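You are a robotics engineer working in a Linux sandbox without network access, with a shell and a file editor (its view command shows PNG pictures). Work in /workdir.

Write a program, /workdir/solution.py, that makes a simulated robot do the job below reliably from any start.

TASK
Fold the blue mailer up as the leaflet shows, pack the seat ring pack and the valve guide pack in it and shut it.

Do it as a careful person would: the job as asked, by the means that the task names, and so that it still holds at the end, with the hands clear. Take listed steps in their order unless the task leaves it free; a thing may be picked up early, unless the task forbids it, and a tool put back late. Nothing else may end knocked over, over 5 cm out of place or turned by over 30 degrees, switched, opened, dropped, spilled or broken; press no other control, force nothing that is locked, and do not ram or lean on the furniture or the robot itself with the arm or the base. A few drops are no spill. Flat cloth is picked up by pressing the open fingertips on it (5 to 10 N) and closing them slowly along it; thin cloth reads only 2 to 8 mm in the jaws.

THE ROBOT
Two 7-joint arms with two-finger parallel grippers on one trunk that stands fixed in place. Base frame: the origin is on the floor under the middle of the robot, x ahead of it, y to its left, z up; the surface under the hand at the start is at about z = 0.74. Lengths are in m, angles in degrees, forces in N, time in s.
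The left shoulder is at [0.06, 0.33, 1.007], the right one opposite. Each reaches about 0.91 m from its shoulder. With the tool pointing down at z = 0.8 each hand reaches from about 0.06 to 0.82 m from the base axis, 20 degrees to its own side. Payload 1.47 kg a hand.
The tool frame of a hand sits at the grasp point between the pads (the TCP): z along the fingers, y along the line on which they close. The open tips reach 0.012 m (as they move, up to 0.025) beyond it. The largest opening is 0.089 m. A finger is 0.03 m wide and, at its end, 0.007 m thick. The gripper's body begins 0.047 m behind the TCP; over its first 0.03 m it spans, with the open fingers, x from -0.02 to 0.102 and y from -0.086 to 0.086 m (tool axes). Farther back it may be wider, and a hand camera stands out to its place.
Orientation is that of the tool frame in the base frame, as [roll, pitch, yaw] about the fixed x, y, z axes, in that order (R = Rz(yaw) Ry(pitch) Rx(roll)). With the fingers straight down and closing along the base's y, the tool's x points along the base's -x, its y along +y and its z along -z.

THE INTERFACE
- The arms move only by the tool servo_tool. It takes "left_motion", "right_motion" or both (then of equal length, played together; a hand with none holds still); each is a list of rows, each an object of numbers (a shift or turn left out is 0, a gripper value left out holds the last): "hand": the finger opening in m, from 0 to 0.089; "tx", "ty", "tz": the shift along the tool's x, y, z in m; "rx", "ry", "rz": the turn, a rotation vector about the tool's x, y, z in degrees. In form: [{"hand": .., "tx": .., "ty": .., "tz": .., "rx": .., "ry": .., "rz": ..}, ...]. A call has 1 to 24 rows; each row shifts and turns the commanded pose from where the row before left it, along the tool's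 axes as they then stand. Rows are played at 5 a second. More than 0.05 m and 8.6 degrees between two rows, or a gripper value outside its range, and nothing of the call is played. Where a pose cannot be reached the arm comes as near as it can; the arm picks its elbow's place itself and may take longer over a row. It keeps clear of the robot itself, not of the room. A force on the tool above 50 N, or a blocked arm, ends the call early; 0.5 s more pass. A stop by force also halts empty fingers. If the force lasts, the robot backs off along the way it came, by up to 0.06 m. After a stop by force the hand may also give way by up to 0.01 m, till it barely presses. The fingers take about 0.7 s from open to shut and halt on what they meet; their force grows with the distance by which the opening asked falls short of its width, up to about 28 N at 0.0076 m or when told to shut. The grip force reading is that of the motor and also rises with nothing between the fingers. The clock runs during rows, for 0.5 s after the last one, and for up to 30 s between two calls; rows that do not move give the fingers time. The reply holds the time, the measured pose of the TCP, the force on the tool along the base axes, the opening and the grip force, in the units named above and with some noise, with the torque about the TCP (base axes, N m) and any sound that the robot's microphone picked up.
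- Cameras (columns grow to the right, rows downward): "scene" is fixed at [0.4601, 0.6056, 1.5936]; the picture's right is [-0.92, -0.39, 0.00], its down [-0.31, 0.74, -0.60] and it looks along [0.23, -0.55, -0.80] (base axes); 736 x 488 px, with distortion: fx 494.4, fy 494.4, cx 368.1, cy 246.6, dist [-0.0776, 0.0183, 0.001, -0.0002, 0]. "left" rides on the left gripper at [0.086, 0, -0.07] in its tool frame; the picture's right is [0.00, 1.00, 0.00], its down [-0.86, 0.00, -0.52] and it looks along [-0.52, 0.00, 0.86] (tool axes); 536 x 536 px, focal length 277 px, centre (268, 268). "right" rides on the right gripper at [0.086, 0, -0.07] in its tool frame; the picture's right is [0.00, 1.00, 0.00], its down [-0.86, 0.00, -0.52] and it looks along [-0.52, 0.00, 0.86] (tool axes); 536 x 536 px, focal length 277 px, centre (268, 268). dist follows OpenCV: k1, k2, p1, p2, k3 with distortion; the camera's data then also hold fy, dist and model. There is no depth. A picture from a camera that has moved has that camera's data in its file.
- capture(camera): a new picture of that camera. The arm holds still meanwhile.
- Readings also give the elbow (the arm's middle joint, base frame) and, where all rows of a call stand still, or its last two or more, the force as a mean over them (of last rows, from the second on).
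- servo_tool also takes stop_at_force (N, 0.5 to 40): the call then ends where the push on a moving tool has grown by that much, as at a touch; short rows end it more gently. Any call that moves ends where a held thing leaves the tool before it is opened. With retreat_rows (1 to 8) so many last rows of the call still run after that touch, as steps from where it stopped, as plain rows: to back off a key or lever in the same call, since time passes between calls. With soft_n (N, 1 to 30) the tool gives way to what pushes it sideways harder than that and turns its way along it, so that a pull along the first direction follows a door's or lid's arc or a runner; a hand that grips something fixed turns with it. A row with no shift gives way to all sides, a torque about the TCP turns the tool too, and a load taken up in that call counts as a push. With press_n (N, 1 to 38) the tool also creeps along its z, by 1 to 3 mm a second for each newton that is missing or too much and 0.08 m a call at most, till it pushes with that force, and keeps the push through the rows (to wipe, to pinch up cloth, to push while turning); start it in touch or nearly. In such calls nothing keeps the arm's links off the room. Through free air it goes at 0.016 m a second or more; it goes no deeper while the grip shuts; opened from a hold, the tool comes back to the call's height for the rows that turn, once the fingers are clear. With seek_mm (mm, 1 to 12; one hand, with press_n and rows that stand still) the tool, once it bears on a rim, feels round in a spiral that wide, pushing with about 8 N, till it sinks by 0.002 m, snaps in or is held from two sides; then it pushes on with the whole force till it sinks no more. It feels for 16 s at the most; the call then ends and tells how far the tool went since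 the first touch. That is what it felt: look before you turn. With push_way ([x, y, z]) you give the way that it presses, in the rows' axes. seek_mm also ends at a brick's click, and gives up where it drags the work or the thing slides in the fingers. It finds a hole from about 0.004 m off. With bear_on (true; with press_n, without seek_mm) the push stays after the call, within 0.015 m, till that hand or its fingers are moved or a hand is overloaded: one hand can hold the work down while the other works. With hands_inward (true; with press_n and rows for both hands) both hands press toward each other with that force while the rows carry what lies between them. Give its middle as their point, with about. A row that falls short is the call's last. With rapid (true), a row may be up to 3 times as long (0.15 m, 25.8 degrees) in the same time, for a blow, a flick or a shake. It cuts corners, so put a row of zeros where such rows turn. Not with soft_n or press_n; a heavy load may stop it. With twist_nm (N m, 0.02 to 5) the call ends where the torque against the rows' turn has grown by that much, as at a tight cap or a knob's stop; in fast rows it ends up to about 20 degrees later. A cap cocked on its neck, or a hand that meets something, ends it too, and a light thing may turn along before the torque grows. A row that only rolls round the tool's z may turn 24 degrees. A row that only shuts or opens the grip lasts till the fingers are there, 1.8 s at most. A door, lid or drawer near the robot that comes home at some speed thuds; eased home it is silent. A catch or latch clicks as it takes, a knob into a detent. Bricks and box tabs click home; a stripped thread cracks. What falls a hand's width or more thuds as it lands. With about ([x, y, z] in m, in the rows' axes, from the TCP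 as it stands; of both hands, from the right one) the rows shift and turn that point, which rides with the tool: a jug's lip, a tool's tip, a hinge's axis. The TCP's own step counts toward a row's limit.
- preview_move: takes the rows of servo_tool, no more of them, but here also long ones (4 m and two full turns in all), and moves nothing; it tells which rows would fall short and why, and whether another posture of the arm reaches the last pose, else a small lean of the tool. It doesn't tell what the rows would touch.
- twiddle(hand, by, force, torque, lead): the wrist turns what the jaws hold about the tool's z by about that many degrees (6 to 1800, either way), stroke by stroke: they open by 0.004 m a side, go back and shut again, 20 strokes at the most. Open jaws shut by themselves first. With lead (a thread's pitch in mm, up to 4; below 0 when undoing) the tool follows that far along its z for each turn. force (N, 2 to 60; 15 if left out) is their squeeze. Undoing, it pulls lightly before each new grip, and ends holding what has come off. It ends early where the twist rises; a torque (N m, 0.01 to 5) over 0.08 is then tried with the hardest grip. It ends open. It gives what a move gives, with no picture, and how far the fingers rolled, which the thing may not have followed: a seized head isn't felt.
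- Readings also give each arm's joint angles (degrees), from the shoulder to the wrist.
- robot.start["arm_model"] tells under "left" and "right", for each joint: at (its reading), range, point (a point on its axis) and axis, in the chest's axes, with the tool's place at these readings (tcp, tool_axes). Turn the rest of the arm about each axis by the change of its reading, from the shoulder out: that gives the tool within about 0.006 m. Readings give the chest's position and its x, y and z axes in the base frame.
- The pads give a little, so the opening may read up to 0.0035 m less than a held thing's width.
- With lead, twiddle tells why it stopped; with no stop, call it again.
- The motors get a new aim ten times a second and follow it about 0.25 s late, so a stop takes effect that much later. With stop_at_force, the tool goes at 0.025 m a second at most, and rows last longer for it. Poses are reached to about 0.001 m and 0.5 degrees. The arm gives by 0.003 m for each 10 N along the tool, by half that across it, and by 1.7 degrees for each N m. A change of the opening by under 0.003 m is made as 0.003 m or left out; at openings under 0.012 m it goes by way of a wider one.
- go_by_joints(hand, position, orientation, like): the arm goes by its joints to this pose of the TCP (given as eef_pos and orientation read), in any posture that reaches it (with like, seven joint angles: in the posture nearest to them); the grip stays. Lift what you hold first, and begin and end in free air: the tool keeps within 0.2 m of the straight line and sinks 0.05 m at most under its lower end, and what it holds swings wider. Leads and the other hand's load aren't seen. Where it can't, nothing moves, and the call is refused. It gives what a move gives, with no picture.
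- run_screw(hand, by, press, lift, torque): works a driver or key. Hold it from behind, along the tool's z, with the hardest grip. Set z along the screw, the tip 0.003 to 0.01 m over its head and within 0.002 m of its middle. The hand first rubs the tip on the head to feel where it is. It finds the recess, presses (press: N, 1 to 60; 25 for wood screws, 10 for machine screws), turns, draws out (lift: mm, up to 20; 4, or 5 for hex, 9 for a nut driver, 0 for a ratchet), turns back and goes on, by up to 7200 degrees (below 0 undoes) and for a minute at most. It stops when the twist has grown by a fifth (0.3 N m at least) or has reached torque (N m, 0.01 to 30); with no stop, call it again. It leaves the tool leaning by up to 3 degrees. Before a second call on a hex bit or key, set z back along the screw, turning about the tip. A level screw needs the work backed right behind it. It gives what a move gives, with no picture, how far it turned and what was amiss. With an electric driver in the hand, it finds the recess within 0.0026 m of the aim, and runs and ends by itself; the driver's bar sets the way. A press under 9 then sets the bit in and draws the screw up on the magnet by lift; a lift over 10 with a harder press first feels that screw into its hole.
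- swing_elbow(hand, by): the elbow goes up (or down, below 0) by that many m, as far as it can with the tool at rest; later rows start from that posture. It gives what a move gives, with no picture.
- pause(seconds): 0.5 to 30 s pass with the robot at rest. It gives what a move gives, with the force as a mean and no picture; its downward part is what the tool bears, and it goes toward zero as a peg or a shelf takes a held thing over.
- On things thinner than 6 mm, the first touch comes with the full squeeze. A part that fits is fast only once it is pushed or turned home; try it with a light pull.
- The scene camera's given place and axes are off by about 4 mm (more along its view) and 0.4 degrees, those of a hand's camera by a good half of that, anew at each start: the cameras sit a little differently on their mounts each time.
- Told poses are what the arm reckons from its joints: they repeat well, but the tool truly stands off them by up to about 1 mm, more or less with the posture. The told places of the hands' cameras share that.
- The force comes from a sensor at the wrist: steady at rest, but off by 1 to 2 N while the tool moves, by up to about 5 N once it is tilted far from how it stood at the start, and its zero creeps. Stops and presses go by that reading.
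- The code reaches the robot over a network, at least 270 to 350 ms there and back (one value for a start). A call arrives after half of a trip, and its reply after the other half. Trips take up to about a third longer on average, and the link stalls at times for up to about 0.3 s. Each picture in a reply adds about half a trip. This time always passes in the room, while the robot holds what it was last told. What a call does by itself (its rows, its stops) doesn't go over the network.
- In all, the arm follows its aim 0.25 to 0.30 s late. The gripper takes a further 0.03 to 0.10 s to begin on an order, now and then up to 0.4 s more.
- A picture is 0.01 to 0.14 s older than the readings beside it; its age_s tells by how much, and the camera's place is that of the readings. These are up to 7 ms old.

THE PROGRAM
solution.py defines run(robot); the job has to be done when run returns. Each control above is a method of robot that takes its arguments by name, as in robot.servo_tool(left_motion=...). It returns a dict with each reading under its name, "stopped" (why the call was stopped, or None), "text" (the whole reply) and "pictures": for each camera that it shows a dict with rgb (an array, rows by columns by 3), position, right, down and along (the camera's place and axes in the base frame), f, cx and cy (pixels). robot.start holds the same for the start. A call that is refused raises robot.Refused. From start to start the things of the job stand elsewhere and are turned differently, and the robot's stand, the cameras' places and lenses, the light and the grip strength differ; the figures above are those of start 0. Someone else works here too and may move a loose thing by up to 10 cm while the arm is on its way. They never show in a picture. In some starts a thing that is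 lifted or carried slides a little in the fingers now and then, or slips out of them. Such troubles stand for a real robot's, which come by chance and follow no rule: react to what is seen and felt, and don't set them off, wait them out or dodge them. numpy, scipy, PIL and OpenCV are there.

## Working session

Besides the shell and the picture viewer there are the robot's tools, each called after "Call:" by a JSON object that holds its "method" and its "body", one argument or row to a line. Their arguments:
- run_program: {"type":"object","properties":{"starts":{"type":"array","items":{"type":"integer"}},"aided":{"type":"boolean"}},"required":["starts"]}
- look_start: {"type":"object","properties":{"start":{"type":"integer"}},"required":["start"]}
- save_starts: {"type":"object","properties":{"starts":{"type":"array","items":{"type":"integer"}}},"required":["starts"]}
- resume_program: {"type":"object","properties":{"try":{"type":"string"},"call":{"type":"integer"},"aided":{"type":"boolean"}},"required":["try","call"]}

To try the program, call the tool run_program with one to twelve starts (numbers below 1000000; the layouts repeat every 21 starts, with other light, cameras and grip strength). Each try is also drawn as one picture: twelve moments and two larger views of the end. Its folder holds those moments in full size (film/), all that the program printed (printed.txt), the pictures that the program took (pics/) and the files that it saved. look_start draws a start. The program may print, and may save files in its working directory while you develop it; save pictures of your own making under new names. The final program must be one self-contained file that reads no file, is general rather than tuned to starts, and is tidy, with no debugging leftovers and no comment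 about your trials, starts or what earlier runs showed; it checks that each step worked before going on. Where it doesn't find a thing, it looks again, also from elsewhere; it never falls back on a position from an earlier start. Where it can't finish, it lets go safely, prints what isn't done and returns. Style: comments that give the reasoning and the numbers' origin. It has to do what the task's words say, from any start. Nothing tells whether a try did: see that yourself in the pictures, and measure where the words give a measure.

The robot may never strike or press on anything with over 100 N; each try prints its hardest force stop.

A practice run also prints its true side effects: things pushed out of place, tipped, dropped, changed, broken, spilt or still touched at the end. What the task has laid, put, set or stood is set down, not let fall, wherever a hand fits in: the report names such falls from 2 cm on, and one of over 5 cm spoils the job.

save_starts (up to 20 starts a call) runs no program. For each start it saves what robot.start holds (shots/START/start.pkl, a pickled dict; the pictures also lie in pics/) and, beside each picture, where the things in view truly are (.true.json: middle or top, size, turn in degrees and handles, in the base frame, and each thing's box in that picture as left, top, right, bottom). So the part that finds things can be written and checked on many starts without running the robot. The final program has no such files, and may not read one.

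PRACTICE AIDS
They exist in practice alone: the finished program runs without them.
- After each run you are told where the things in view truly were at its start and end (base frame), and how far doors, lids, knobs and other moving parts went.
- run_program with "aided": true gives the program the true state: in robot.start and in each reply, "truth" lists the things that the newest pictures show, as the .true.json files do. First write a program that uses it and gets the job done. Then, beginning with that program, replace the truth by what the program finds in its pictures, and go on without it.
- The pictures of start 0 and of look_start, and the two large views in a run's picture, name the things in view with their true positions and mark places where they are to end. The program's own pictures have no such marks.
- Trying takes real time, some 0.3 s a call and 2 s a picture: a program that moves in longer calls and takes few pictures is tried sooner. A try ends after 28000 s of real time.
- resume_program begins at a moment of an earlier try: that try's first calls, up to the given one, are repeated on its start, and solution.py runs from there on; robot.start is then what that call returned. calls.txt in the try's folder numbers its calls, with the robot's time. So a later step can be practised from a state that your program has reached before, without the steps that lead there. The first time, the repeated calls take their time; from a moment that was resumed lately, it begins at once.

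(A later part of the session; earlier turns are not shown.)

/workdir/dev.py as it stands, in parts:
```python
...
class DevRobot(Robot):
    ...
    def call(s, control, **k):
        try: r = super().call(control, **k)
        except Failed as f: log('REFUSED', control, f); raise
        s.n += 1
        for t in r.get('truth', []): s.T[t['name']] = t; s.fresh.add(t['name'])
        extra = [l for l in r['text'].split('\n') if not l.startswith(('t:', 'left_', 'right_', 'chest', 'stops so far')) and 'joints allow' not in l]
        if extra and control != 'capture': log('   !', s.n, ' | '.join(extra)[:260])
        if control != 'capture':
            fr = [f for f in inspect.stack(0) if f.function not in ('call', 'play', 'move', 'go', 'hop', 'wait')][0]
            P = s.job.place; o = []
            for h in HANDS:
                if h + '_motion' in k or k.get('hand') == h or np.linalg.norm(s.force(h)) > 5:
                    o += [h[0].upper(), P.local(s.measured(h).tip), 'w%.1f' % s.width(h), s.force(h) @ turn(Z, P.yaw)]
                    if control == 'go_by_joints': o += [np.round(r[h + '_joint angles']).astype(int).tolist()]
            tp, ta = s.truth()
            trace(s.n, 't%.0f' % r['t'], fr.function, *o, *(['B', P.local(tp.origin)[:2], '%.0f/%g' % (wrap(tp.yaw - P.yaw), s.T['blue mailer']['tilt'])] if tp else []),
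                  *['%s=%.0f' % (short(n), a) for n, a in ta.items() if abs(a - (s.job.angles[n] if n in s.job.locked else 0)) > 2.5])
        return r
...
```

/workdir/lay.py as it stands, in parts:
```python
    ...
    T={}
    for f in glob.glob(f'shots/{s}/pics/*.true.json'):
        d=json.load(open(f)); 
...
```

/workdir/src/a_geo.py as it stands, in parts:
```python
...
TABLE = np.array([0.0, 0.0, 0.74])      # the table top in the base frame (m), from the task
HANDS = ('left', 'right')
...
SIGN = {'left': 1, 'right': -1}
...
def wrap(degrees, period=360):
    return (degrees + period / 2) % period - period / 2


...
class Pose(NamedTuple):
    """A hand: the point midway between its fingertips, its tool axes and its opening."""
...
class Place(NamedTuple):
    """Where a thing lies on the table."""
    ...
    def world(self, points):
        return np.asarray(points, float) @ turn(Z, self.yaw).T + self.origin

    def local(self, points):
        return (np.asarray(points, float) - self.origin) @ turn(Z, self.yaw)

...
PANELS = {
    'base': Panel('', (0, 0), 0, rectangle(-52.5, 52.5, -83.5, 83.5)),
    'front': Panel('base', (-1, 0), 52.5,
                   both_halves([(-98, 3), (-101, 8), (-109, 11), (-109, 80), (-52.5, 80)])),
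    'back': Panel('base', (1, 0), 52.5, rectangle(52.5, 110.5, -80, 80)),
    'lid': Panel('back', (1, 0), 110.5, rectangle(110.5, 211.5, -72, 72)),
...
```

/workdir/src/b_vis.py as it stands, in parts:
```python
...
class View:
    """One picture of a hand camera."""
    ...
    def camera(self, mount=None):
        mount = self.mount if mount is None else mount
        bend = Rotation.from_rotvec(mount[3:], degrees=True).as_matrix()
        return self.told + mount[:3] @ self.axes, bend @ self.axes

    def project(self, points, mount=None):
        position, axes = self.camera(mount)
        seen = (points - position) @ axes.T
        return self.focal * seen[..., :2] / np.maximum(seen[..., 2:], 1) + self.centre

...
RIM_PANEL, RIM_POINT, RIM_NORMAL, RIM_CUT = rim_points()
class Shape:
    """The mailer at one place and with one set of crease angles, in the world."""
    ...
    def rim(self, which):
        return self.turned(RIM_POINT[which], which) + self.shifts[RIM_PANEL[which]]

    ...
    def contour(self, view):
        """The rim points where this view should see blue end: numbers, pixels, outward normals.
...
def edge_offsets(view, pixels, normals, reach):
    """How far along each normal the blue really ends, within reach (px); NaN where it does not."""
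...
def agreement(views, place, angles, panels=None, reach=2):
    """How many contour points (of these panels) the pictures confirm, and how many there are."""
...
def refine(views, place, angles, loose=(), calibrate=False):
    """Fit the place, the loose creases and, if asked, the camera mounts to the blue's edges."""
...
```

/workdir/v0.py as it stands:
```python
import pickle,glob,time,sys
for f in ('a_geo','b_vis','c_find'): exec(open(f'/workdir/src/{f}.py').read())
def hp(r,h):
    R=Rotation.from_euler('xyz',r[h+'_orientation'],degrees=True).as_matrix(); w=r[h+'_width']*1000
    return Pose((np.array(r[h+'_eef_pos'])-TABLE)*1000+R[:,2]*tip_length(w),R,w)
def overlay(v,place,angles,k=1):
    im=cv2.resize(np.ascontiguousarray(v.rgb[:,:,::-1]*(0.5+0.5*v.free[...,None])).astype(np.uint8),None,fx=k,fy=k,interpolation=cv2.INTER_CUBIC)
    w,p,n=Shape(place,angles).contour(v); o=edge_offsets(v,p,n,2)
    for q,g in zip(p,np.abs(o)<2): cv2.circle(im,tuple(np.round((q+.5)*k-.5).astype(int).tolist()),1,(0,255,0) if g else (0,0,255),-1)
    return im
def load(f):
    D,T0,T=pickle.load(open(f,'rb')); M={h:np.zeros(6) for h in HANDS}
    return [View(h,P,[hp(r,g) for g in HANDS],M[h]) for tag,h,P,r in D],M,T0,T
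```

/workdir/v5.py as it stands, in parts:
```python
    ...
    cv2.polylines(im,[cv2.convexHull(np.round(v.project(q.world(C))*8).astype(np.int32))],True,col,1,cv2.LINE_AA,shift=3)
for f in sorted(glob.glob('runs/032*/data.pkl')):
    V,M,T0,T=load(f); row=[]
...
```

```bash
cd /workdir; sed -n '/STEP 2/,$p' runs/034_start0/trace.txt | cut -c1-190; cat > v7.py <<'E'
exec(open('v0.py').read())
def loadfit(f):
    d=pickle.load(open(f,'rb')); d['V']=[View(h,{**P,'rgb':rgb},[Pose(*p) for p in H],d['mounts'][h]) for h,P,H,n,rgb in d['views']]; return d
def sheet(ims,n=3):
    ims=ims+[ims[0]*0]*(-len(ims)%n); cv2.imwrite('pics/a.png',np.vstack([np.hstack(ims[i:i+n]) for i in range(0,len(ims),n)]))
if __name__=='__main__' and len(sys.argv)>2:
    ims=[]
    for k in sys.argv[2:]:
        k,*sel=k.split(':'); d=loadfit(glob.glob(f'runs/{sys.argv[1]}*/fit_{int(k):03d}.pkl')[0]); p,a=d['after']
        ims+=[overlay(v,Place(*p),a) for i,v in enumerate(d['V']) if not sel or str(i) in sel[0]]
    sheet(ims,min(3,len(ims)))
E
python3 v7.py 034 49
```

```text
# STEP 2 lifting the lid call 49 t95
50 t101 retire L [-4.5, 260.8, 264.8] w0.0 [-0.2, 0.1, 0.1] B [-1.4, -1.2] -0/0
51 t104 approach L [-4.8, 260.5, 265.1] w0.0 [0.0, 0.5, 0.2] [8, -3, -21, 113, 25, 90, -19] B [-1.4, -1.2] -0/0
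   bearing left [4.9, 12.5, -3.7]
52 t107 approach L [87.9, 44.3, 57.3] w0.0 [0.0, 0.3, -0.3] B [-1.4, -1.2] -0/0
53 t110 retire R [-7.8, -340.9, 265.0] w0.0 [-0.1, 0.3, 0.3] B [-1.4, -1.2] -0/0
54 t114 approach R [-8.7, -340.2, 264.8] w0.0 [0.5, 2.0, -1.2] [25, -53, -23, 165, -50, 27, -49] B [-1.4, -1.2] -0/0
   bearing right [-17.3, -0.1, -7.3]
55 t118 approach R [-120.7, -44.0, 74.7] w30.4 [0.2, 1.9, -1.1] B [-1.4, -1.2] -0/0
#   fit 57 lift_back  294/391 err [-1.7, -1.0] -0.4
58 t121 lift_back L [88.1, 45.0, 16.5] w0.0 [0.5, 0.3, 0.1] R [-121.0, -45.0, 2.9] w30.4 [0.1, 2.0, -1.2] B [-1.7, -1.0] -0/0
59 t123 lift_back L [89.5, 44.7, 5.9] w0.0 [-4.2, 2.0, 15.5] R [-87.0, -45.7, 2.8] w30.4 [-1.1, 1.6, -1.6] B [1.3, -2.0] 1/1
60 t129 lift_back L [90.6, 44.1, 6.7] w0.0 [-3.1, 1.9, 16.4] R [8.6, -46.0, 152.4] w30.4 [-1.3, 1.8, -1.3] B [33.3, -3.3] 1/65 front=5 back=59 lid=6
61 t132 lift_back L [90.7, 44.0, 6.5] w0.0 [-2.5, 1.9, 16.1] R [62.8, -46.6, 163.1] w30.4 [-1.1, 2.2, -1.3] B [52.3, -2.4] 1/87 front=5 back=83 lid=5
62 t136 lift_back L [90.7, 44.1, 6.2] w0.0 [-2.4, 1.4, 14.9] R [-48.5, -45.5, 112.1] w30.4 [0.0, 1.7, -1.4] B [15.3, -3.1] 1/41 back=40
63 t139 lift_back L [38.9, 110.2, 99.0] w0.0 [0.1, 0.3, -0.3] B [15.3, -3.1] 2/41 back=41
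64 t143 lift_back R [-86.7, -46.0, 11.5] w30.4 [0.1, 2.1, -1.1] B [2.3, -4.0] 2/3 back=36
65 t144 lift_back R [-149.8, -45.5, 75.3] w30.4 [0.3, 2.0, -1.0] B [2.3, -4.0] 2/0 back=36
#   fit 67 lift_back  317/371 err [-0.9, -1.1] 0.9 back=36
# STEP 3 the front wall call 67 t144
68 t150 retire L [-5.7, 263.1, 264.6] w0.0 [0.3, 0.4, 0.1] B [-0.9, -1.1] 1/0 back=36
69 t152 approach L [-4.2, 263.3, 264.6] w0.0 [-0.3, -0.2, 0.0] [4, -17, 0, 124, 0, 73, 5] B [-0.9, -1.1] 1/0 back=36
   bearing left [-4.3, -11.6, 3.3]
70 t155 approach L [31.5, 111.3, 70.6] w0.0 [-0.4, 0.1, 0.2] B [-0.9, -1.1] 1/0 back=36
71 t159 retire R [-16.5, -338.4, 264.6] w30.4 [0.4, 2.3, -1.1] B [-0.9, -1.1] 1/0 back=36
72 t161 approach R [-16.0, -337.0, 264.4] w30.4 [0.4, 0.3, -0.1] [4, -17, 0, 124, 0, 73, 4] B [-0.9, -1.1] 1/0 back=36
   bearing right [17.6, -0.1, 6.5]
73 t165 approach R [28.6, -112.5, 69.1] w0.0 [0.4, 0.3, -0.1] B [-0.9, -1.1] 1/0 back=36
74 t167 line_up L [30.3, 112.1, 14.9] w0.0 [-0.3, 0.3, 0.3] R [28.6, -111.7, 15.9] w0.0 [0.6, 0.5, 0.3] B [-0.9, -1.1] 1/0 back=36
75 t169 line_up L [30.9, 112.2, 3.1] w0.0 [-3.1, 1.9, 8.3] R [28.8, -111.3, 3.0] w0.0 [-0.9, -0.6, 4.6] B [-0.9, -1.1] 1/0 back=36
76 t171 line_up L [28.1, 112.7, 3.2] w0.0 [1.1, 0.2, 5.3] R [20.8, -110.1, 3.1] w0.0 [2.5, -0.1, 3.4] B [-3.8, -0.0] -0/0 back=36
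77 t172 line_up L [24.8, 113.6, 89.5] w0.0 [-0.1, -0.1, -0.2] R [19.3, -110.4, 91.3] w0.0 [0.8, 0.1, -0.2] B [-3.8, -0.0] -0/0 back=36
#   fit 79 line_up  182/237 err [0.7, -1.0] -0.9 back=32(36)
80 t177 retire L [2.6, 261.4, 265.3] w0.0 [-0.0, -0.2, 0.3] B [0.7, -1.0] -1/0 back=36
81 t179 approach L [4.0, 261.5, 264.8] w0.0 [0.1, 0.6, -0.2] [10, -14, -24, 126, 29, 77, -20] B [0.7, -1.0] -1/0 back=36
   bearing left [0.2, 13.2, -4.6]
82 t182 approach L [14.8, 49.8, 60.1] w0.0 [0.3, 0.5, -0.4] B [0.7, -1.0] -1/0 back=36
   bearing left [-0.2, -0.2, 2.1]
83 t185 retire R [-17.1, -337.8, 266.0] w0.0 [0.3, 0.4, 0.1] B [0.7, -1.0] -1/0 back=36
84 t188 approach R [-16.8, -337.7, 265.5] w0.0 [0.2, 2.4, -0.7] [-19, -55, 29, 165, 47, 26, 61] B [0.7, -1.0] -1/0 back=36
   bearing right [-17.5, -0.6, -6.6]
85 t191 approach R [-140.0, -32.2, 48.0] w30.4 [0.7, 2.6, -1.0] B [0.7, -1.0] -1/0 back=36
#   fit 87 fold_front  283/358 err [-1.5, -1.0] -0.2 back=36
88 t194 fold_front L [15.4, 49.9, 22.3] w0.0 [0.2, 0.8, -0.3] R [-103.9, -32.1, 12.5] w30.4 [0.5, 2.1, -0.9] B [-1.5, -1.0] -0/0 back=36
89 t197 fold_front L [16.3, 49.7, 4.1] w0.0 [-5.6, 3.2, 15.0] R [-83.4, -32.1, -8.6] w30.4 [-1.1, 1.3, 1.1] B [-0.6, -2.0] -0/0 back=36
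#    ! 90 right hand out of reach, approached as far as the arm can: row 6 (row 6: the arm would meet the robot's body; short by 0.005 m and 0.0 degrees)
90 t199 overbend L [17.7, 49.0, 5.1] w0.0 [-2.8, 1.7, 14.4] R [-80.3, -32.3, 31.6] w30.8 [-1.4, 0.9, -4.8] B [1.4, -2.1] 1/1 front=28 back=36
   bearing left [2.6, -0.7, 6.9]
#   FAILED: a pose is out of reach
#   clear_hands 90 None
91 t200 release L [17.8, 49.1, 5.0] w0.0 [-2.4, 1.5, 14.1] B [1.4, -2.1] 1/1 front=29 back=36
92 t202 release L [15.4, 78.7, 38.1] w0.0 [0.2, 0.5, -0.3] B [4.6, 7.9] 6/7 front=11 back=35
93 t206 retire L [-3.1, 259.8, 258.8] w0.0 [-0.2, 0.8, -0.3] B [5.6, 7.8] 6/7 front=11 back=35
94 t207 release R [-81.4, -31.6, 33.6] w50.4 [0.5, 2.1, -1.3] B [4.6, 7.9] 6/3 front=11 back=36
95 t209 release R [-116.9, -31.9, 68.6] w50.4 [0.3, 2.1, -1.4] B [4.6, 7.9] 6/0 front=11 back=36
96 t213 retire R [-14.6, -337.2, 265.9] w50.4 [-0.0, 2.5, -1.3] B [4.6, 7.9] 6/0 front=11 back=36
# END 96 t213
```

View /workdir/pics/a.png

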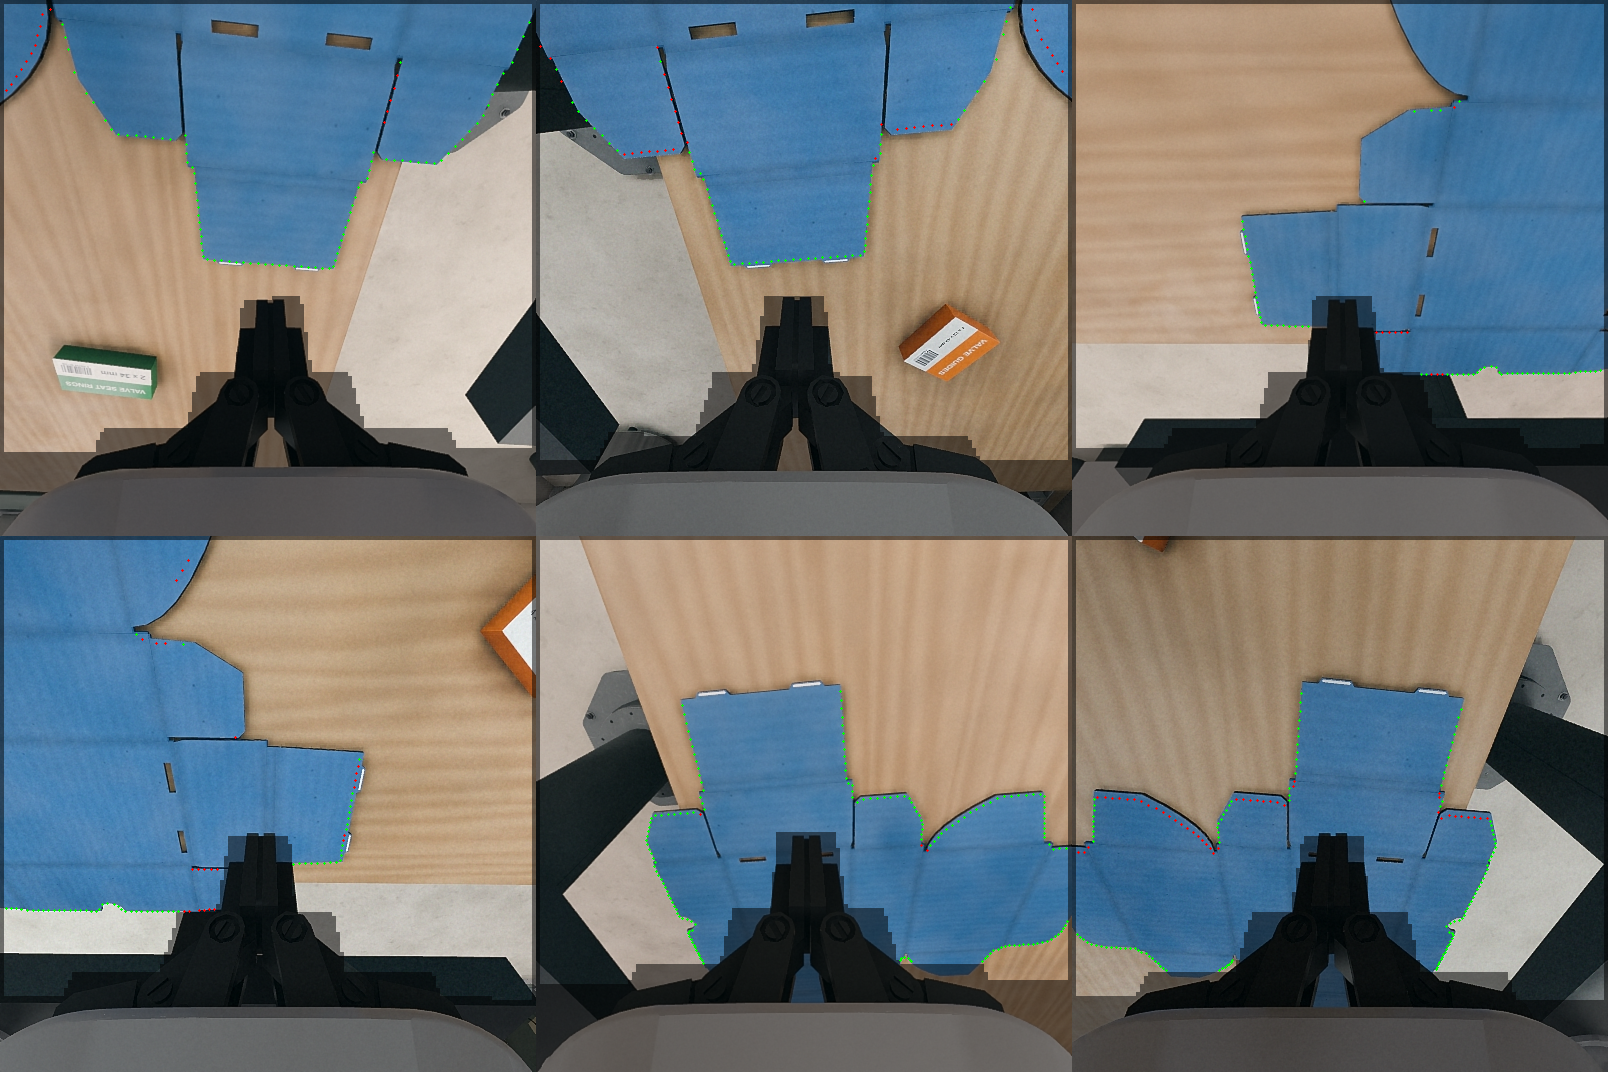

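View /workdir/runs/034_start0/film.png

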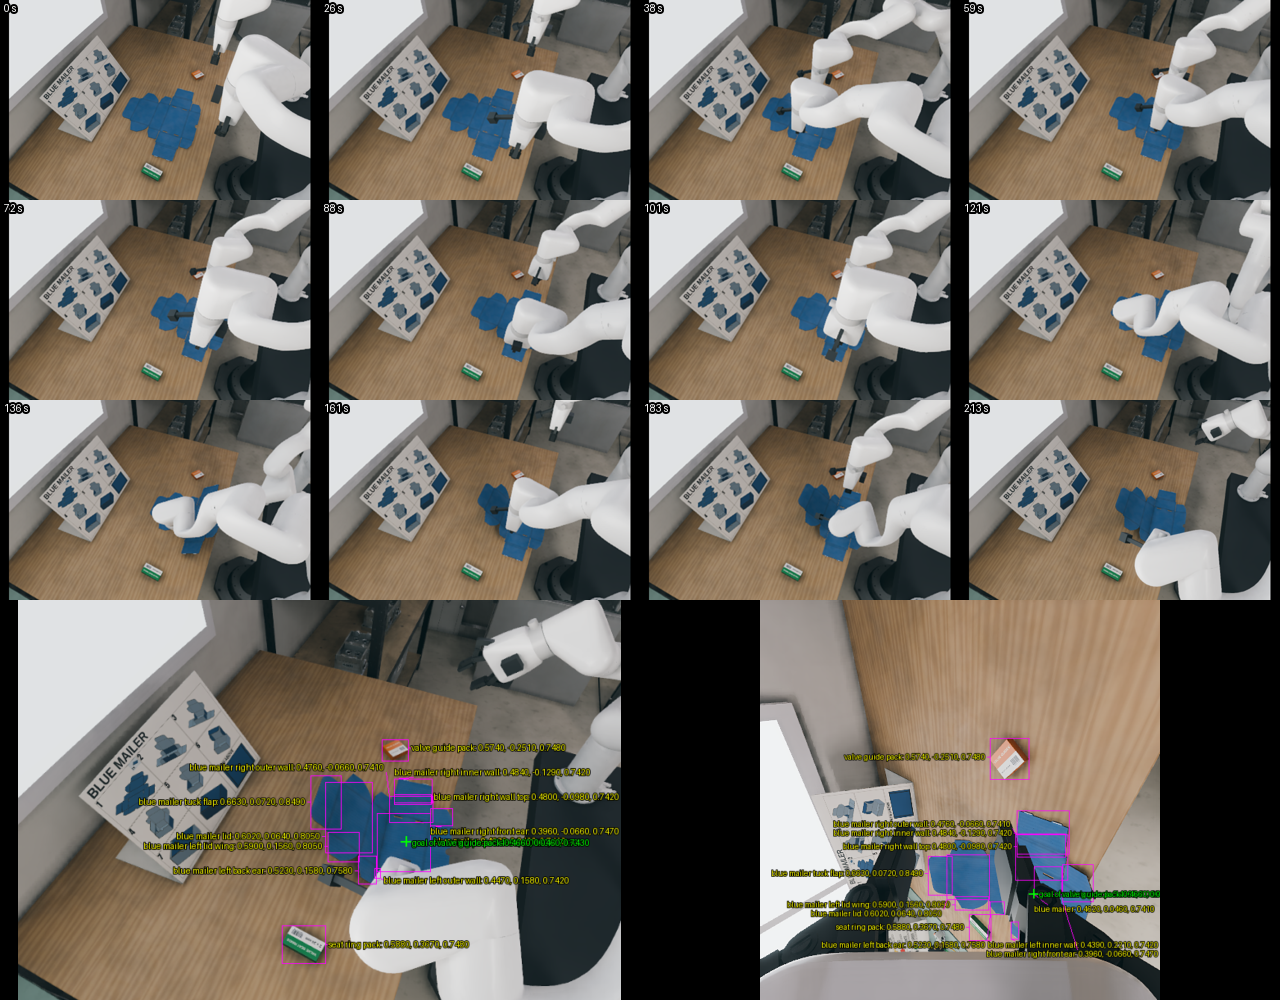

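```bash
cd /workdir; cat > v8.py <<'E'
exec(open('v7.py').read().split("if __name__")[0])
np.set_printoptions(suppress=True,precision=2,linewidth=200)
d=loadfit('runs/034_start0/fit_049.pkl'); tp=Place(*d['truth'][0]); print(tp,{k:v for k,v in d['truth'][1].items() if abs(v)>.3})
ims=[]
for v in d['V']:
    v.mount=np.zeros(6); p,_=refine([v],tp,{}); p,_=refine([v],p,{}); print(v.hand,'place only',np.array(p)-tp,agreement([v],p,{}),end=' ')
    p,_=refine([v],p,{},calibrate=True); print(np.array(p)-tp,v.mount,agreement([v],p,{}))
    # rectified picture
    g=np.stack(np.meshgrid(np.arange(-120,220,.5),np.arange(210,60,-.5),[3.]),-1)[:,:,0]*[1,SIGN[v.hand],1]
    px=v.project(p.world(g)).astype(np.float32); im=cv2.remap(v.rgb,px[...,0],px[...,1],cv2.INTER_CUBIC)[:,:,::-1].clip(0,255).astype(np.uint8).copy()
    for n,P in PANELS.items():
        if 'right' not in n: cv2.polylines(im,[np.array([((u+120)*16,(210-w)*16) for u,w in P.outline],np.int32)],True,(0,255,255),1,cv2.LINE_AA,shift=3)
    ims.append(im)
sheet(ims,2)
E
python3 v8.py
```

```text
Place(x=455.0, y=39.0, yaw=0.0) {'right top': 0.4, 'left top': 0.4}
left place only [3.85 4.75 1.4 ] (np.int64(64), np.int64(102)) [2.42 6.51 0.82] [-0.08  2.17 -3.9  -0.07  0.44  0.27] (np.int64(101), np.int64(104))
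right place only [-1.8  -3.25  0.24] (np.int64(83), np.int64(103)) [-0.25 -3.75  0.  ] [-0.21  0.86 -1.47 -0.07 -0.49 -0.29] (np.int64(96), np.int64(105))
left place only [ 2.96 -0.81  1.24] (np.int64(57), np.int64(80)) [-1.71 -0.25  0.62] [ 0.06  1.33 -3.06  0.02 -0.23 -0.12] (np.int64(69), np.int64(74))
right place only [1.49 1.82 0.03] (np.int64(66), np.int64(77)) [0.83 1.2  0.09] [-0.06  0.63 -1.14 -0.05 -0.08 -0.05] (np.int64(67), np.int64(78))
left place only [5.52 0.96 1.06] (np.int64(89), np.int64(157)) [ 3.14 -1.42  0.49] [ 0.22  2.37 -4.37 -0.16 -0.18 -0.1 ] (np.int64(161), np.int64(163))
right place only [ 5.33 -1.48  0.02] (np.int64(151), np.int64(164)) [ 4.61 -0.65  0.23] [-0.06  0.99 -1.8  -0.09  0.03  0.02] (np.int64(165), np.int64(166))
```

View /workdir/pics/a.png

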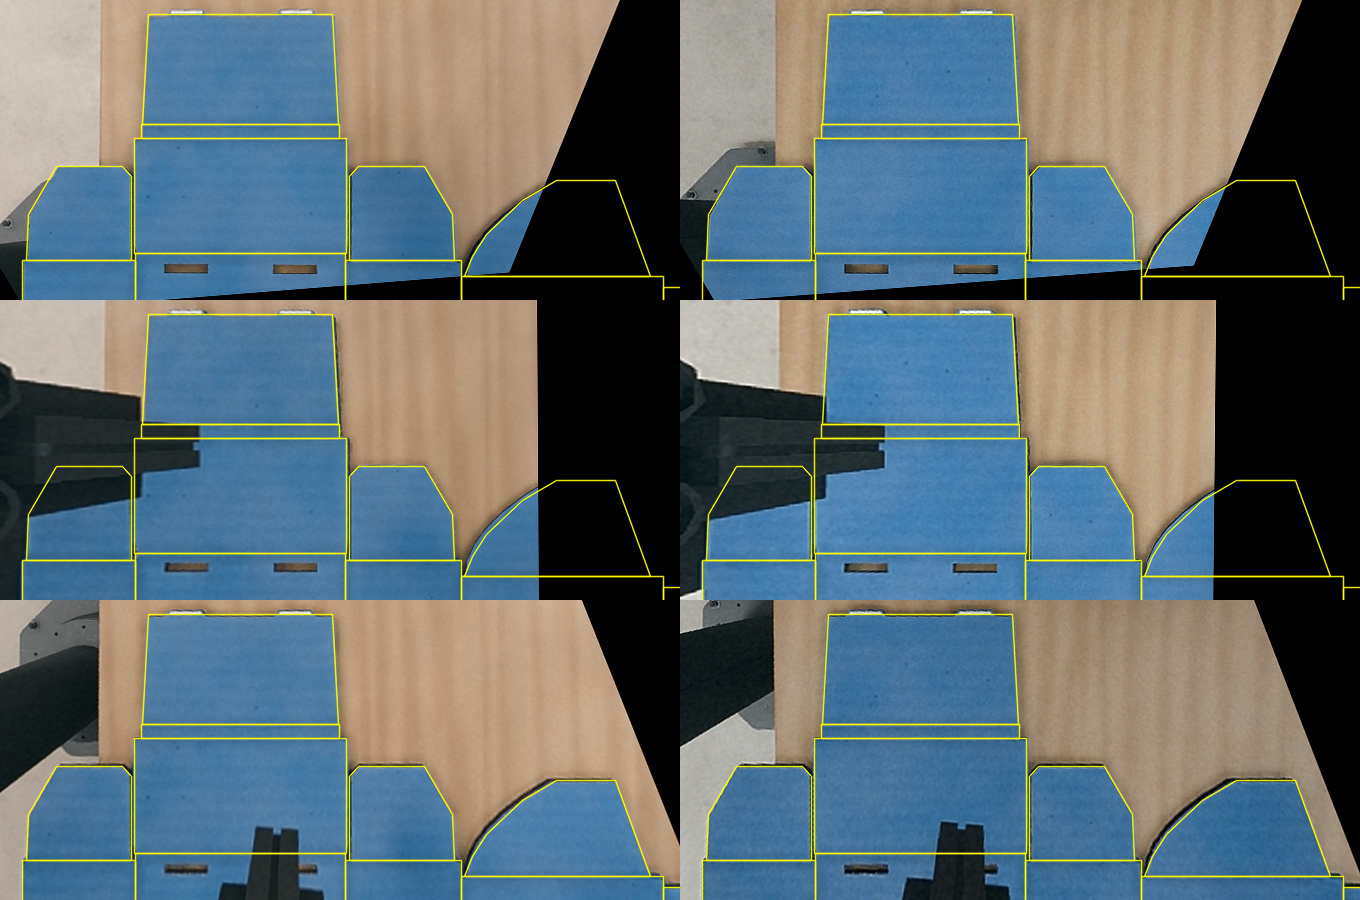

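```bash
cd /workdir; cat > v8.py <<'E'
exec(open('v7.py').read().split("if __name__")[0])
np.set_printoptions(suppress=True,precision=2,linewidth=200)
from scipy.optimize import least_squares
def implied(v,tp,ang={}):
    v.mount=np.zeros(6); p,_=refine([v],tp,ang); p,_=refine([v],p,ang,calibrate=True);p,_=refine([v],p,ang,calibrate=True)
    w,px,n=Shape(p,ang).contour(v); o=edge_offsets(v,px,n,3); k=np.isfinite(o); w,e,n=w[k],(px+n*o[:,None])[k],n[k]
    P=Shape(tp,ang).rim(w)
    r=least_squares(lambda m:np.r_[((v.project(P,m)-e)*n).sum(1),m[3:]/1.0],v.mount,loss='soft_l1',f_scale=.7)
    return r.x,len(w),np.median(np.abs(r.fun))
for f in (10,34,49):
    d=loadfit(f'runs/034_start0/fit_{f:03d}.pkl'); tp=Place(*d['truth'][0])
    for v,raw in zip(d['V'],d['views']):
        m,n,s=implied(v,tp); H=Pose(*raw[2][HANDS.index(v.hand)])
        print(f,v.hand[0],m,n,'%.2f'%s,'world',m[:3]@v.axes,'told in tool',(v.told-H.tcp)@H.axes,raw[1]['age_s'])
E
python3 v8.py
```

```text
10 l [-3.68 -3.01 -4.79 -0.01 -0.15 -0.11] 183 0.08 world [-5.05 -3.69  2.52] told in tool [ 85.78  -0.25 -68.65] 0.039
10 r [ 5.86 -1.45  0.01  0.2  -0.1   0.26] 216 0.10 world [-1.23  5.86 -0.75] told in tool [ 85.1   -0.05 -70.5 ] 0.032
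10 l [-0.71 -1.01 -3.66 -0.19 -0.18 -0.19] 193 0.15 world [2.75 0.72 2.62] told in tool [ 85.96   0.09 -69.25] 0.036
10 r [ 0.53 -4.77  0.29  0.3   0.    0.3 ] 96 0.09 world [ 3.93 -0.51 -2.72] told in tool [ 85.58   0.83 -70.05] 0.026
34 l [ 2.21  3.39 -6.65 -1.04  0.28 -0.79] 97 0.31 world [ 0.49 -2.22  7.44] told in tool [ 86.23   0.25 -69.35] 0.051
34 r [ 1.65  2.69 -1.08 -0.33 -0.02 -0.07] 96 0.12 world [-1.78 -1.61  2.31] told in tool [ 86.53  -0.09 -70.45] 0.051
49 l [ 3.67 -2.19 -6.79 -0.4   1.31 -0.23] 101 0.44 world [-3.15 -5.72  4.66] told in tool [ 86.11  -0.27 -69.  ] 0.037
49 r [-3.44 -2.22 -3.   -0.09 -1.19 -0.59] 95 0.46 world [-3.16  3.71  1.43] told in tool [ 85.39   0.4  -70.3 ] 0.044
49 l [ 0.17  2.65 -5.62 -0.95 -0.19 -0.77] 68 0.29 world [ 0.65 -0.13  6.18] told in tool [ 85.87   0.34 -69.3 ] 0.037
49 r [ 1.09  2.16 -0.85 -0.2  -0.06 -0.09] 68 0.25 world [-1.39 -1.1   1.85] told in tool [ 86.06   0.25 -70.4 ] 0.037
49 l [-1.14  1.71 -5.   -0.21  0.06 -0.54] 161 0.39 world [-1.05  1.23  5.16] told in tool [ 85.61   0.33 -69.25] 0.022
49 r [ 5.43  2.03 -1.28 -0.12  0.16 -0.17] 165 0.28 world [-5.5   0.54  2.15] told in tool [ 86.24  -0.46 -70.3 ] 0.029
```

```bash
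cd /workdir; cat > v9.py <<'E'
exec(open('v7.py').read().split("if __name__")[0])
np.set_printoptions(suppress=True,precision=2,linewidth=200)
from scipy.optimize import least_squares
import copy
names=list(PANELS)
sets=[]
for f in (10,34,49):
    d=loadfit(f'runs/034_start0/fit_{f:03d}.pkl'); sets.append((0,d['V'],Place(*d['truth'][0])))
for k,f in enumerate(sorted(glob.glob('runs/032*/data.pkl'))):
    V,M,T0,T=load(f); t=T0['blue mailer']; sets.append((k,V[:6],Place(t['centre'][0]*1000,t['centre'][1]*1000,wrap(t['yaw']+90))))
# vertices: one list per kind of panel, symmetric in v
def kind(n): return n.replace('left ','').replace('right ','')
keys={}
def vid(n,p): return keys.setdefault((kind(n),p[0],abs(p[1])),len(keys))
obs=[]
for si,(k,V,tp) in enumerate(sets):
    for v in V:
        v.mount=np.zeros(6); p,_=refine([v],tp,{}); p,_=refine([v],p,{},calibrate=True); p,_=refine([v],p,{},calibrate=True)
        w,px,n=Shape(p,{}).contour(v); o=edge_offsets(v,px,n,4); ok=np.isfinite(o)&(RIM_POINT[w,2]>0); w,e=w[ok],(px+n*o[:,None])[ok]
        A=[];B=[];S=[]
        for i in w:
            nm=names[RIM_PANEL[i]]; C=np.array(PANELS[nm].outline,float); D=np.roll(C,-1,0); q=RIM_POINT[i,:2]
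            j=np.argmin(np.linalg.norm(C-q,axis=1)+np.linalg.norm(D-q,axis=1)-np.linalg.norm(C-D,axis=1))
            A.append(vid(nm,C[j]));B.append(vid(nm,D[j]));S.append((np.sign(C[j][1]),np.sign(D[j][1])))
        if len(w)>20: obs.append((si,k,v,e,np.array(A),np.array(B),np.array(S)))
V0=np.array([k[1:] for k in keys],float)
pickle.dump((sets,obs,keys,V0),open('ba.pkl','wb'))
E
python3 v9.py; cat > v10.py <<'E'
exec(open('v7.py').read().split("if __name__")[0])
np.set_printoptions(suppress=True,precision=2,linewidth=200)
from scipy.optimize import least_squares
sets,obs,keys,V0=pickle.load(open('ba.pkl','rb')); nV=V0.size; nS=len(sets)
def run(ex_sig,view_sig=0):
    def un(x): return V0+x[:nV].reshape(-1,2),x[nV:nV+60].reshape(5,2,6),x[nV+60:nV+60+3*nS].reshape(-1,3),x[-4:]
    def res(x,split=False):
        W,M,P,ex=un(x); out=[]
        for si,k,v,e,A,B,S in obs:
            v.mount=M[k,HANDS.index(v.hand)]; c,ax=v.camera(); fl=(e-v.centre-[0,ex[3]])/(v.focal*(1+ex[0]/100)); fl=fl*(1+ex[2]/100*(fl**2).sum(1))[:,None]
            r=np.c_[fl,np.ones(len(fl))]@ax; t=(3+ex[1]-c[2])/r[:,2]; q=Place(*(np.array(sets[si][2])+P[si])).local(c+r*t[:,None])[:,:2]
            a=W[A]*np.c_[np.ones(len(A)),S[:,0]]; b=W[B]*np.c_[np.ones(len(A)),S[:,1]]; d=b-a
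            out.append(((q-a)[:,0]*d[:,1]-(q-a)[:,1]*d[:,0])/np.linalg.norm(d,axis=1)*v.focal/t)
        if split: return out
        return np.r_[np.concatenate(out)*.5,x[:nV]/2,(M/[2.5,2.5,3.5,.25,.25,.25]).ravel(),P.ravel()/.4,ex/ex_sig]
    r=least_squares(res,np.zeros(nV+60+3*nS+4),loss='soft_l1',f_scale=.5,max_nfev=15); W,M,P,ex=un(r.x)
    print('cost %.0f'%r.cost,'ex',ex,'\n rms',np.array([np.sqrt(np.mean(o**2)) for o in res(r.x,True)])[:14],'\n P',P.ravel(),'\n M',M[0].ravel()); return W
W=run(np.array([1e-3]*4))
for k,w in zip(keys,W): print(k[0],k[1],k[2],w.round(1),end='; ')
print(); W=run(np.array([3,3,5,3.]))
E
time python3 v10.py
```

```text
cost 136 ex [-0. -0.  0. -0.] 
 rms [0.34 0.26 0.37 0.3  0.63 0.48 0.56 0.6  0.88 0.49 0.49 0.37 0.36 0.23] 
 P [ 0.59 -0.12 -0.27  0.71  0.21  0.31  0.69 -0.    0.31  0.63 -0.1  -0.26 -0.75  0.81  0.07 -0.02 -1.13  0.59 -0.11 -0.01  0.2   0.44 -0.21  0.06] 
 M [-0.99 -0.66 -8.12 -0.12  0.03 -0.35  2.48 -0.28 -4.3   0.06 -0.18  0.05]
front -98.0 3.0 [-99.9   2.4]; front -101.0 8.0 [-102.2    7.6]; front -109.0 11.0 [-110.4   11.7]; back 110.5 80.0 [112.   81.1]; back 52.5 80.0 [52.5 80. ]; lid 211.5 72.0 [213.4  72.8]; lid 110.5 72.0 [110.5  72.4]; tuck 211.5 66.5 [211.5  67.7]; tuck 245.0 66.5 [245.4  67.5]; tuck 254.0 64.0 [254.6  64.3]; tuck 260.5 57.5 [261.4  57.9]; tuck 263.0 48.5 [265.   48.5]; front ear -107.0 80.0 [-108.5   80.1]; front ear -106.0 103.0 [-106.9  103.8]; front ear -92.0 127.0 [-92.7 128.7]; front ear -59.0 127.0 [-58.8 128.8]; back ear 107.0 80.0 [109.   80.1]; back ear 106.0 103.0 [107.6 103.8]; back ear 92.0 127.0 [ 93.1 128.8]; back ear 59.0 127.0 [ 59.1 128.8]; outer 53.0 83.5 [53.9 83.5]; outer 53.0 141.0 [ 54.4 142.6]; outer -53.0 141.0 [-53.8 142.4]; top 49.5 141.0 [ 49.6 141. ]; top 49.5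 148.0 [ 50.3 147.9]; inner 49.0 148.0 [ 50.2 148. ]; inner 46.0 203.0 [ 47.2 205.4]; inner -46.0 203.0 [-46.8 205.3]; wing 205.0 72.0 [206.9  72.3]; wing 187.5 120.0 [189.4 121.3]; wing 158.0 120.0 [157.5 121.4]; wing 141.0 110.0 [140.6 111.1]; front -109.0 80.0 [-110.5   80.7]; inner -49.0 148.0 [-49.6 148. ]; wing 123.0 93.0 [123.2  95.3]; wing 116.0 82.0 [115.8  82.6]; front ear -54.5 122.0 [-54.8 121.9]; back ear 54.5 122.0 [ 55.  121.7]; outer -53.0 83.5 [-53.8  83.5]; top -49.5 148.0 [-49.6 148. ]; top -49.5 141.0 [-49.6 141. ]; wing 112.0 72.0 [113.6  71.8]; front ear -54.5 80.0 [-55.6  80. ]; front -52.5 80.0 [-52.5  80. ]; 
cost 134 ex [-0.13 -0.17  0.07 -0.37] 
 rms [0.33 0.27 0.33 0.29 0.61 0.46 0.55 0.61 0.85 0.48 0.5  0.37 0.36 0.25] 
 P [ 0.67 -0.12 -0.26  0.71  0.21  0.3   0.7  -0.01  0.31  0.7  -0.1  -0.26 -0.73  0.81  0.07 -0.02 -1.17  0.59 -0.09 -0.05  0.19  0.46 -0.23  0.07] 
 M [-1.02 -0.77 -7.54 -0.19  0.02 -0.35  2.53 -0.34 -3.71 -0.01 -0.17  0.05]
real	0m19.256s
user	0m24.082s
sys	0m0.232s
```

```bash
cd /workdir; cat > v11.py <<'E'
exec(open('v0.py').read())
import json,collections
np.set_printoptions(suppress=True,precision=1,linewidth=200)
R=collections.defaultdict(list)
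for s in range(20):
    T={}
    for f in glob.glob(f'shots/{s}/pics/*.true.json'): T.update({t['name']:t for t in json.load(open(f))['things']})
    if 'blue mailer' not in T: continue
    t=T['blue mailer']; P=Place(t['centre'][0]*1000,t['centre'][1]*1000,t['yaw']+90)
    for n,t in T.items():
        if 'pivot' in t:
            k=n[12:].replace('left ','').replace('right ',''); f=[1,-1 if 'right' in n else 1,1]
            R[k].append(np.r_[P.local((np.array(t['centre'])-TABLE)*1000)*f,P.local((np.array(t['pivot'])-TABLE)*1000)*f])
for k,v in R.items(): print(k,len(v),np.mean(v,0),np.std(v,0).max().round(1))
E
python3 v11.py; sed -i 's/M\[0\].ravel()/M.reshape(-1,6)/' v10.py; python3 v10.py | head -14
```

```text
front ear 33 [-80.2 102.8   1.1 -82.3  79.9   1.1] 0.6
inner wall 32 [  0.  176.6   1.1  -0.  148.1   1.1] 1.1
wall top 34 [ -0.1 144.8   1.1  -0.  141.2   1.1] 0.9
outer wall 35 [ -0.1 112.5   1.1  -0.1  83.3   1.1] 0.7
front wall 18 [-81.2  -0.1   1.1 -52.4   0.1   1.1] 0.5
back ear 26 [ 80.  102.9   1.1  82.2  79.9   1.1] 0.6
back wall 16 [81.6 -0.1  1.1 52.5 -0.2  1.1] 0.7
lid wing 17 [162.   93.1   1.  159.9  72.    1. ] 1.0
tuck flap 3 [237.5  -0.5   1.  212.2  -0.    1. ] 0.9
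lid 6 [161.6  -0.5   1.  110.6  -0.3   1. ] 0.9
cost 136 ex [-0. -0.  0. -0.] 
 rms [0.34 0.26 0.37 0.3  0.63 0.48 0.56 0.6  0.88 0.49 0.49 0.37 0.36 0.23] 
 P [ 0.59 -0.12 -0.27  0.71  0.21  0.31  0.69 -0.    0.31  0.63 -0.1  -0.26 -0.75  0.81  0.07 -0.02 -1.13  0.59 -0.11 -0.01  0.2   0.44 -0.21  0.06] 
 M [[-0.99 -0.66 -8.12 -0.12  0.03 -0.35]
 [ 2.48 -0.28 -4.3   0.06 -0.18  0.05]
 [-2.11 -0.13 -2.24  0.11  0.05  0.17]
 [ 0.4   0.1   3.45  0.11 -0.24  0.16]
 [-1.82  3.07 -2.62  0.08 -0.16  0.22]
 [-1.15  0.8   0.98  0.16 -0.09  0.13]
 [ 2.92  3.05 -3.65  0.02  0.07 -0.14]
 [ 0.93  2.    1.48  0.24 -0.07 -0.38]
 [-0.6  -0.99 -5.68 -0.05  0.38  0.04]
 [ 0.8   1.4  -4.21 -0.    0.02 -0.03]]
front -98.0 3.0 [-99.9   2.4]; front -101.0 8.0 [-102.2    7.6]; front -109.0 11.0 [-110.4   11.7]; back 110.5 80.0 [112.   81.1]; back 52.5 80.0 [52.5 80. ]; lid 211.5 72.0 [213.4  72.8]; lid 110.5 72.0 [110.5  72.4]; tuck 211.5 66.5 [211.5  67.7]; tuck 245.0 66.5 [245.4  67.5]; tuck 254.0 64.0 [254.6  64.3]; tuck 260.5 57.5 [261.4  57.9]; tuck 263.0 48.5 [265.   48.5]; front ear -107.0 80.0 [-108.5   80.1]; front ear -106.0 103.0 [-106.9  103.8]; front ear -92.0 127.0 [-92.7 128.7]; front ear -59.0 127.0 [-58.8 128.8]; back ear 107.0 80.0 [109.   80.1]; back ear 106.0 103.0 [107.6 103.8]; back ear 92.0 127.0 [ 93.1 128.8]; back ear 59.0 127.0 [ 59.1 128.8]; outer 53.0 83.5 [53.9 83.5]; outer 53.0 141.0 [ 54.4 142.6]; outer -53.0 141.0 [-53.8 142.4]; top 49.5 141.0 [ 49.6 141. ]; top 49.5 148.0 [ 50.3 147.9]; inner 49.0 148.0 [ 50.2 148. ]; inner 46.0 203.0 [ 47.2 205.4]; inner -46.0 203.0 [-46.8 205.3]; wing 205.0 72.0 [206.9  72.3]; wing 187.5 120.0 [189.4 121.3]; wing 158.0 120.0 [157.5 121.4]; wing 141.0 110.0 [140.6 111.1]; front -109.0 80.0 [-110.5   80.7]; inner -49.0 148.0 [-49.6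 148. ]; wing 123.0 93.0 [123.2  95.3]; wing 116.0 82.0 [115.8  82.6]; front ear -54.5 122.0 [-54.8 121.9]; back ear 54.5 122.0 [ 55.  121.7]; outer -53.0 83.5 [-53.8  83.5]; top -49.5 148.0 [-49.6 148. ]; top -49.5 141.0 [-49.6 141. ]; wing 112.0 72.0 [113.6  71.8]; front ear -54.5 80.0 [-55.6  80. ]; front -52.5 80.0 [-52.5  80. ]; 
```

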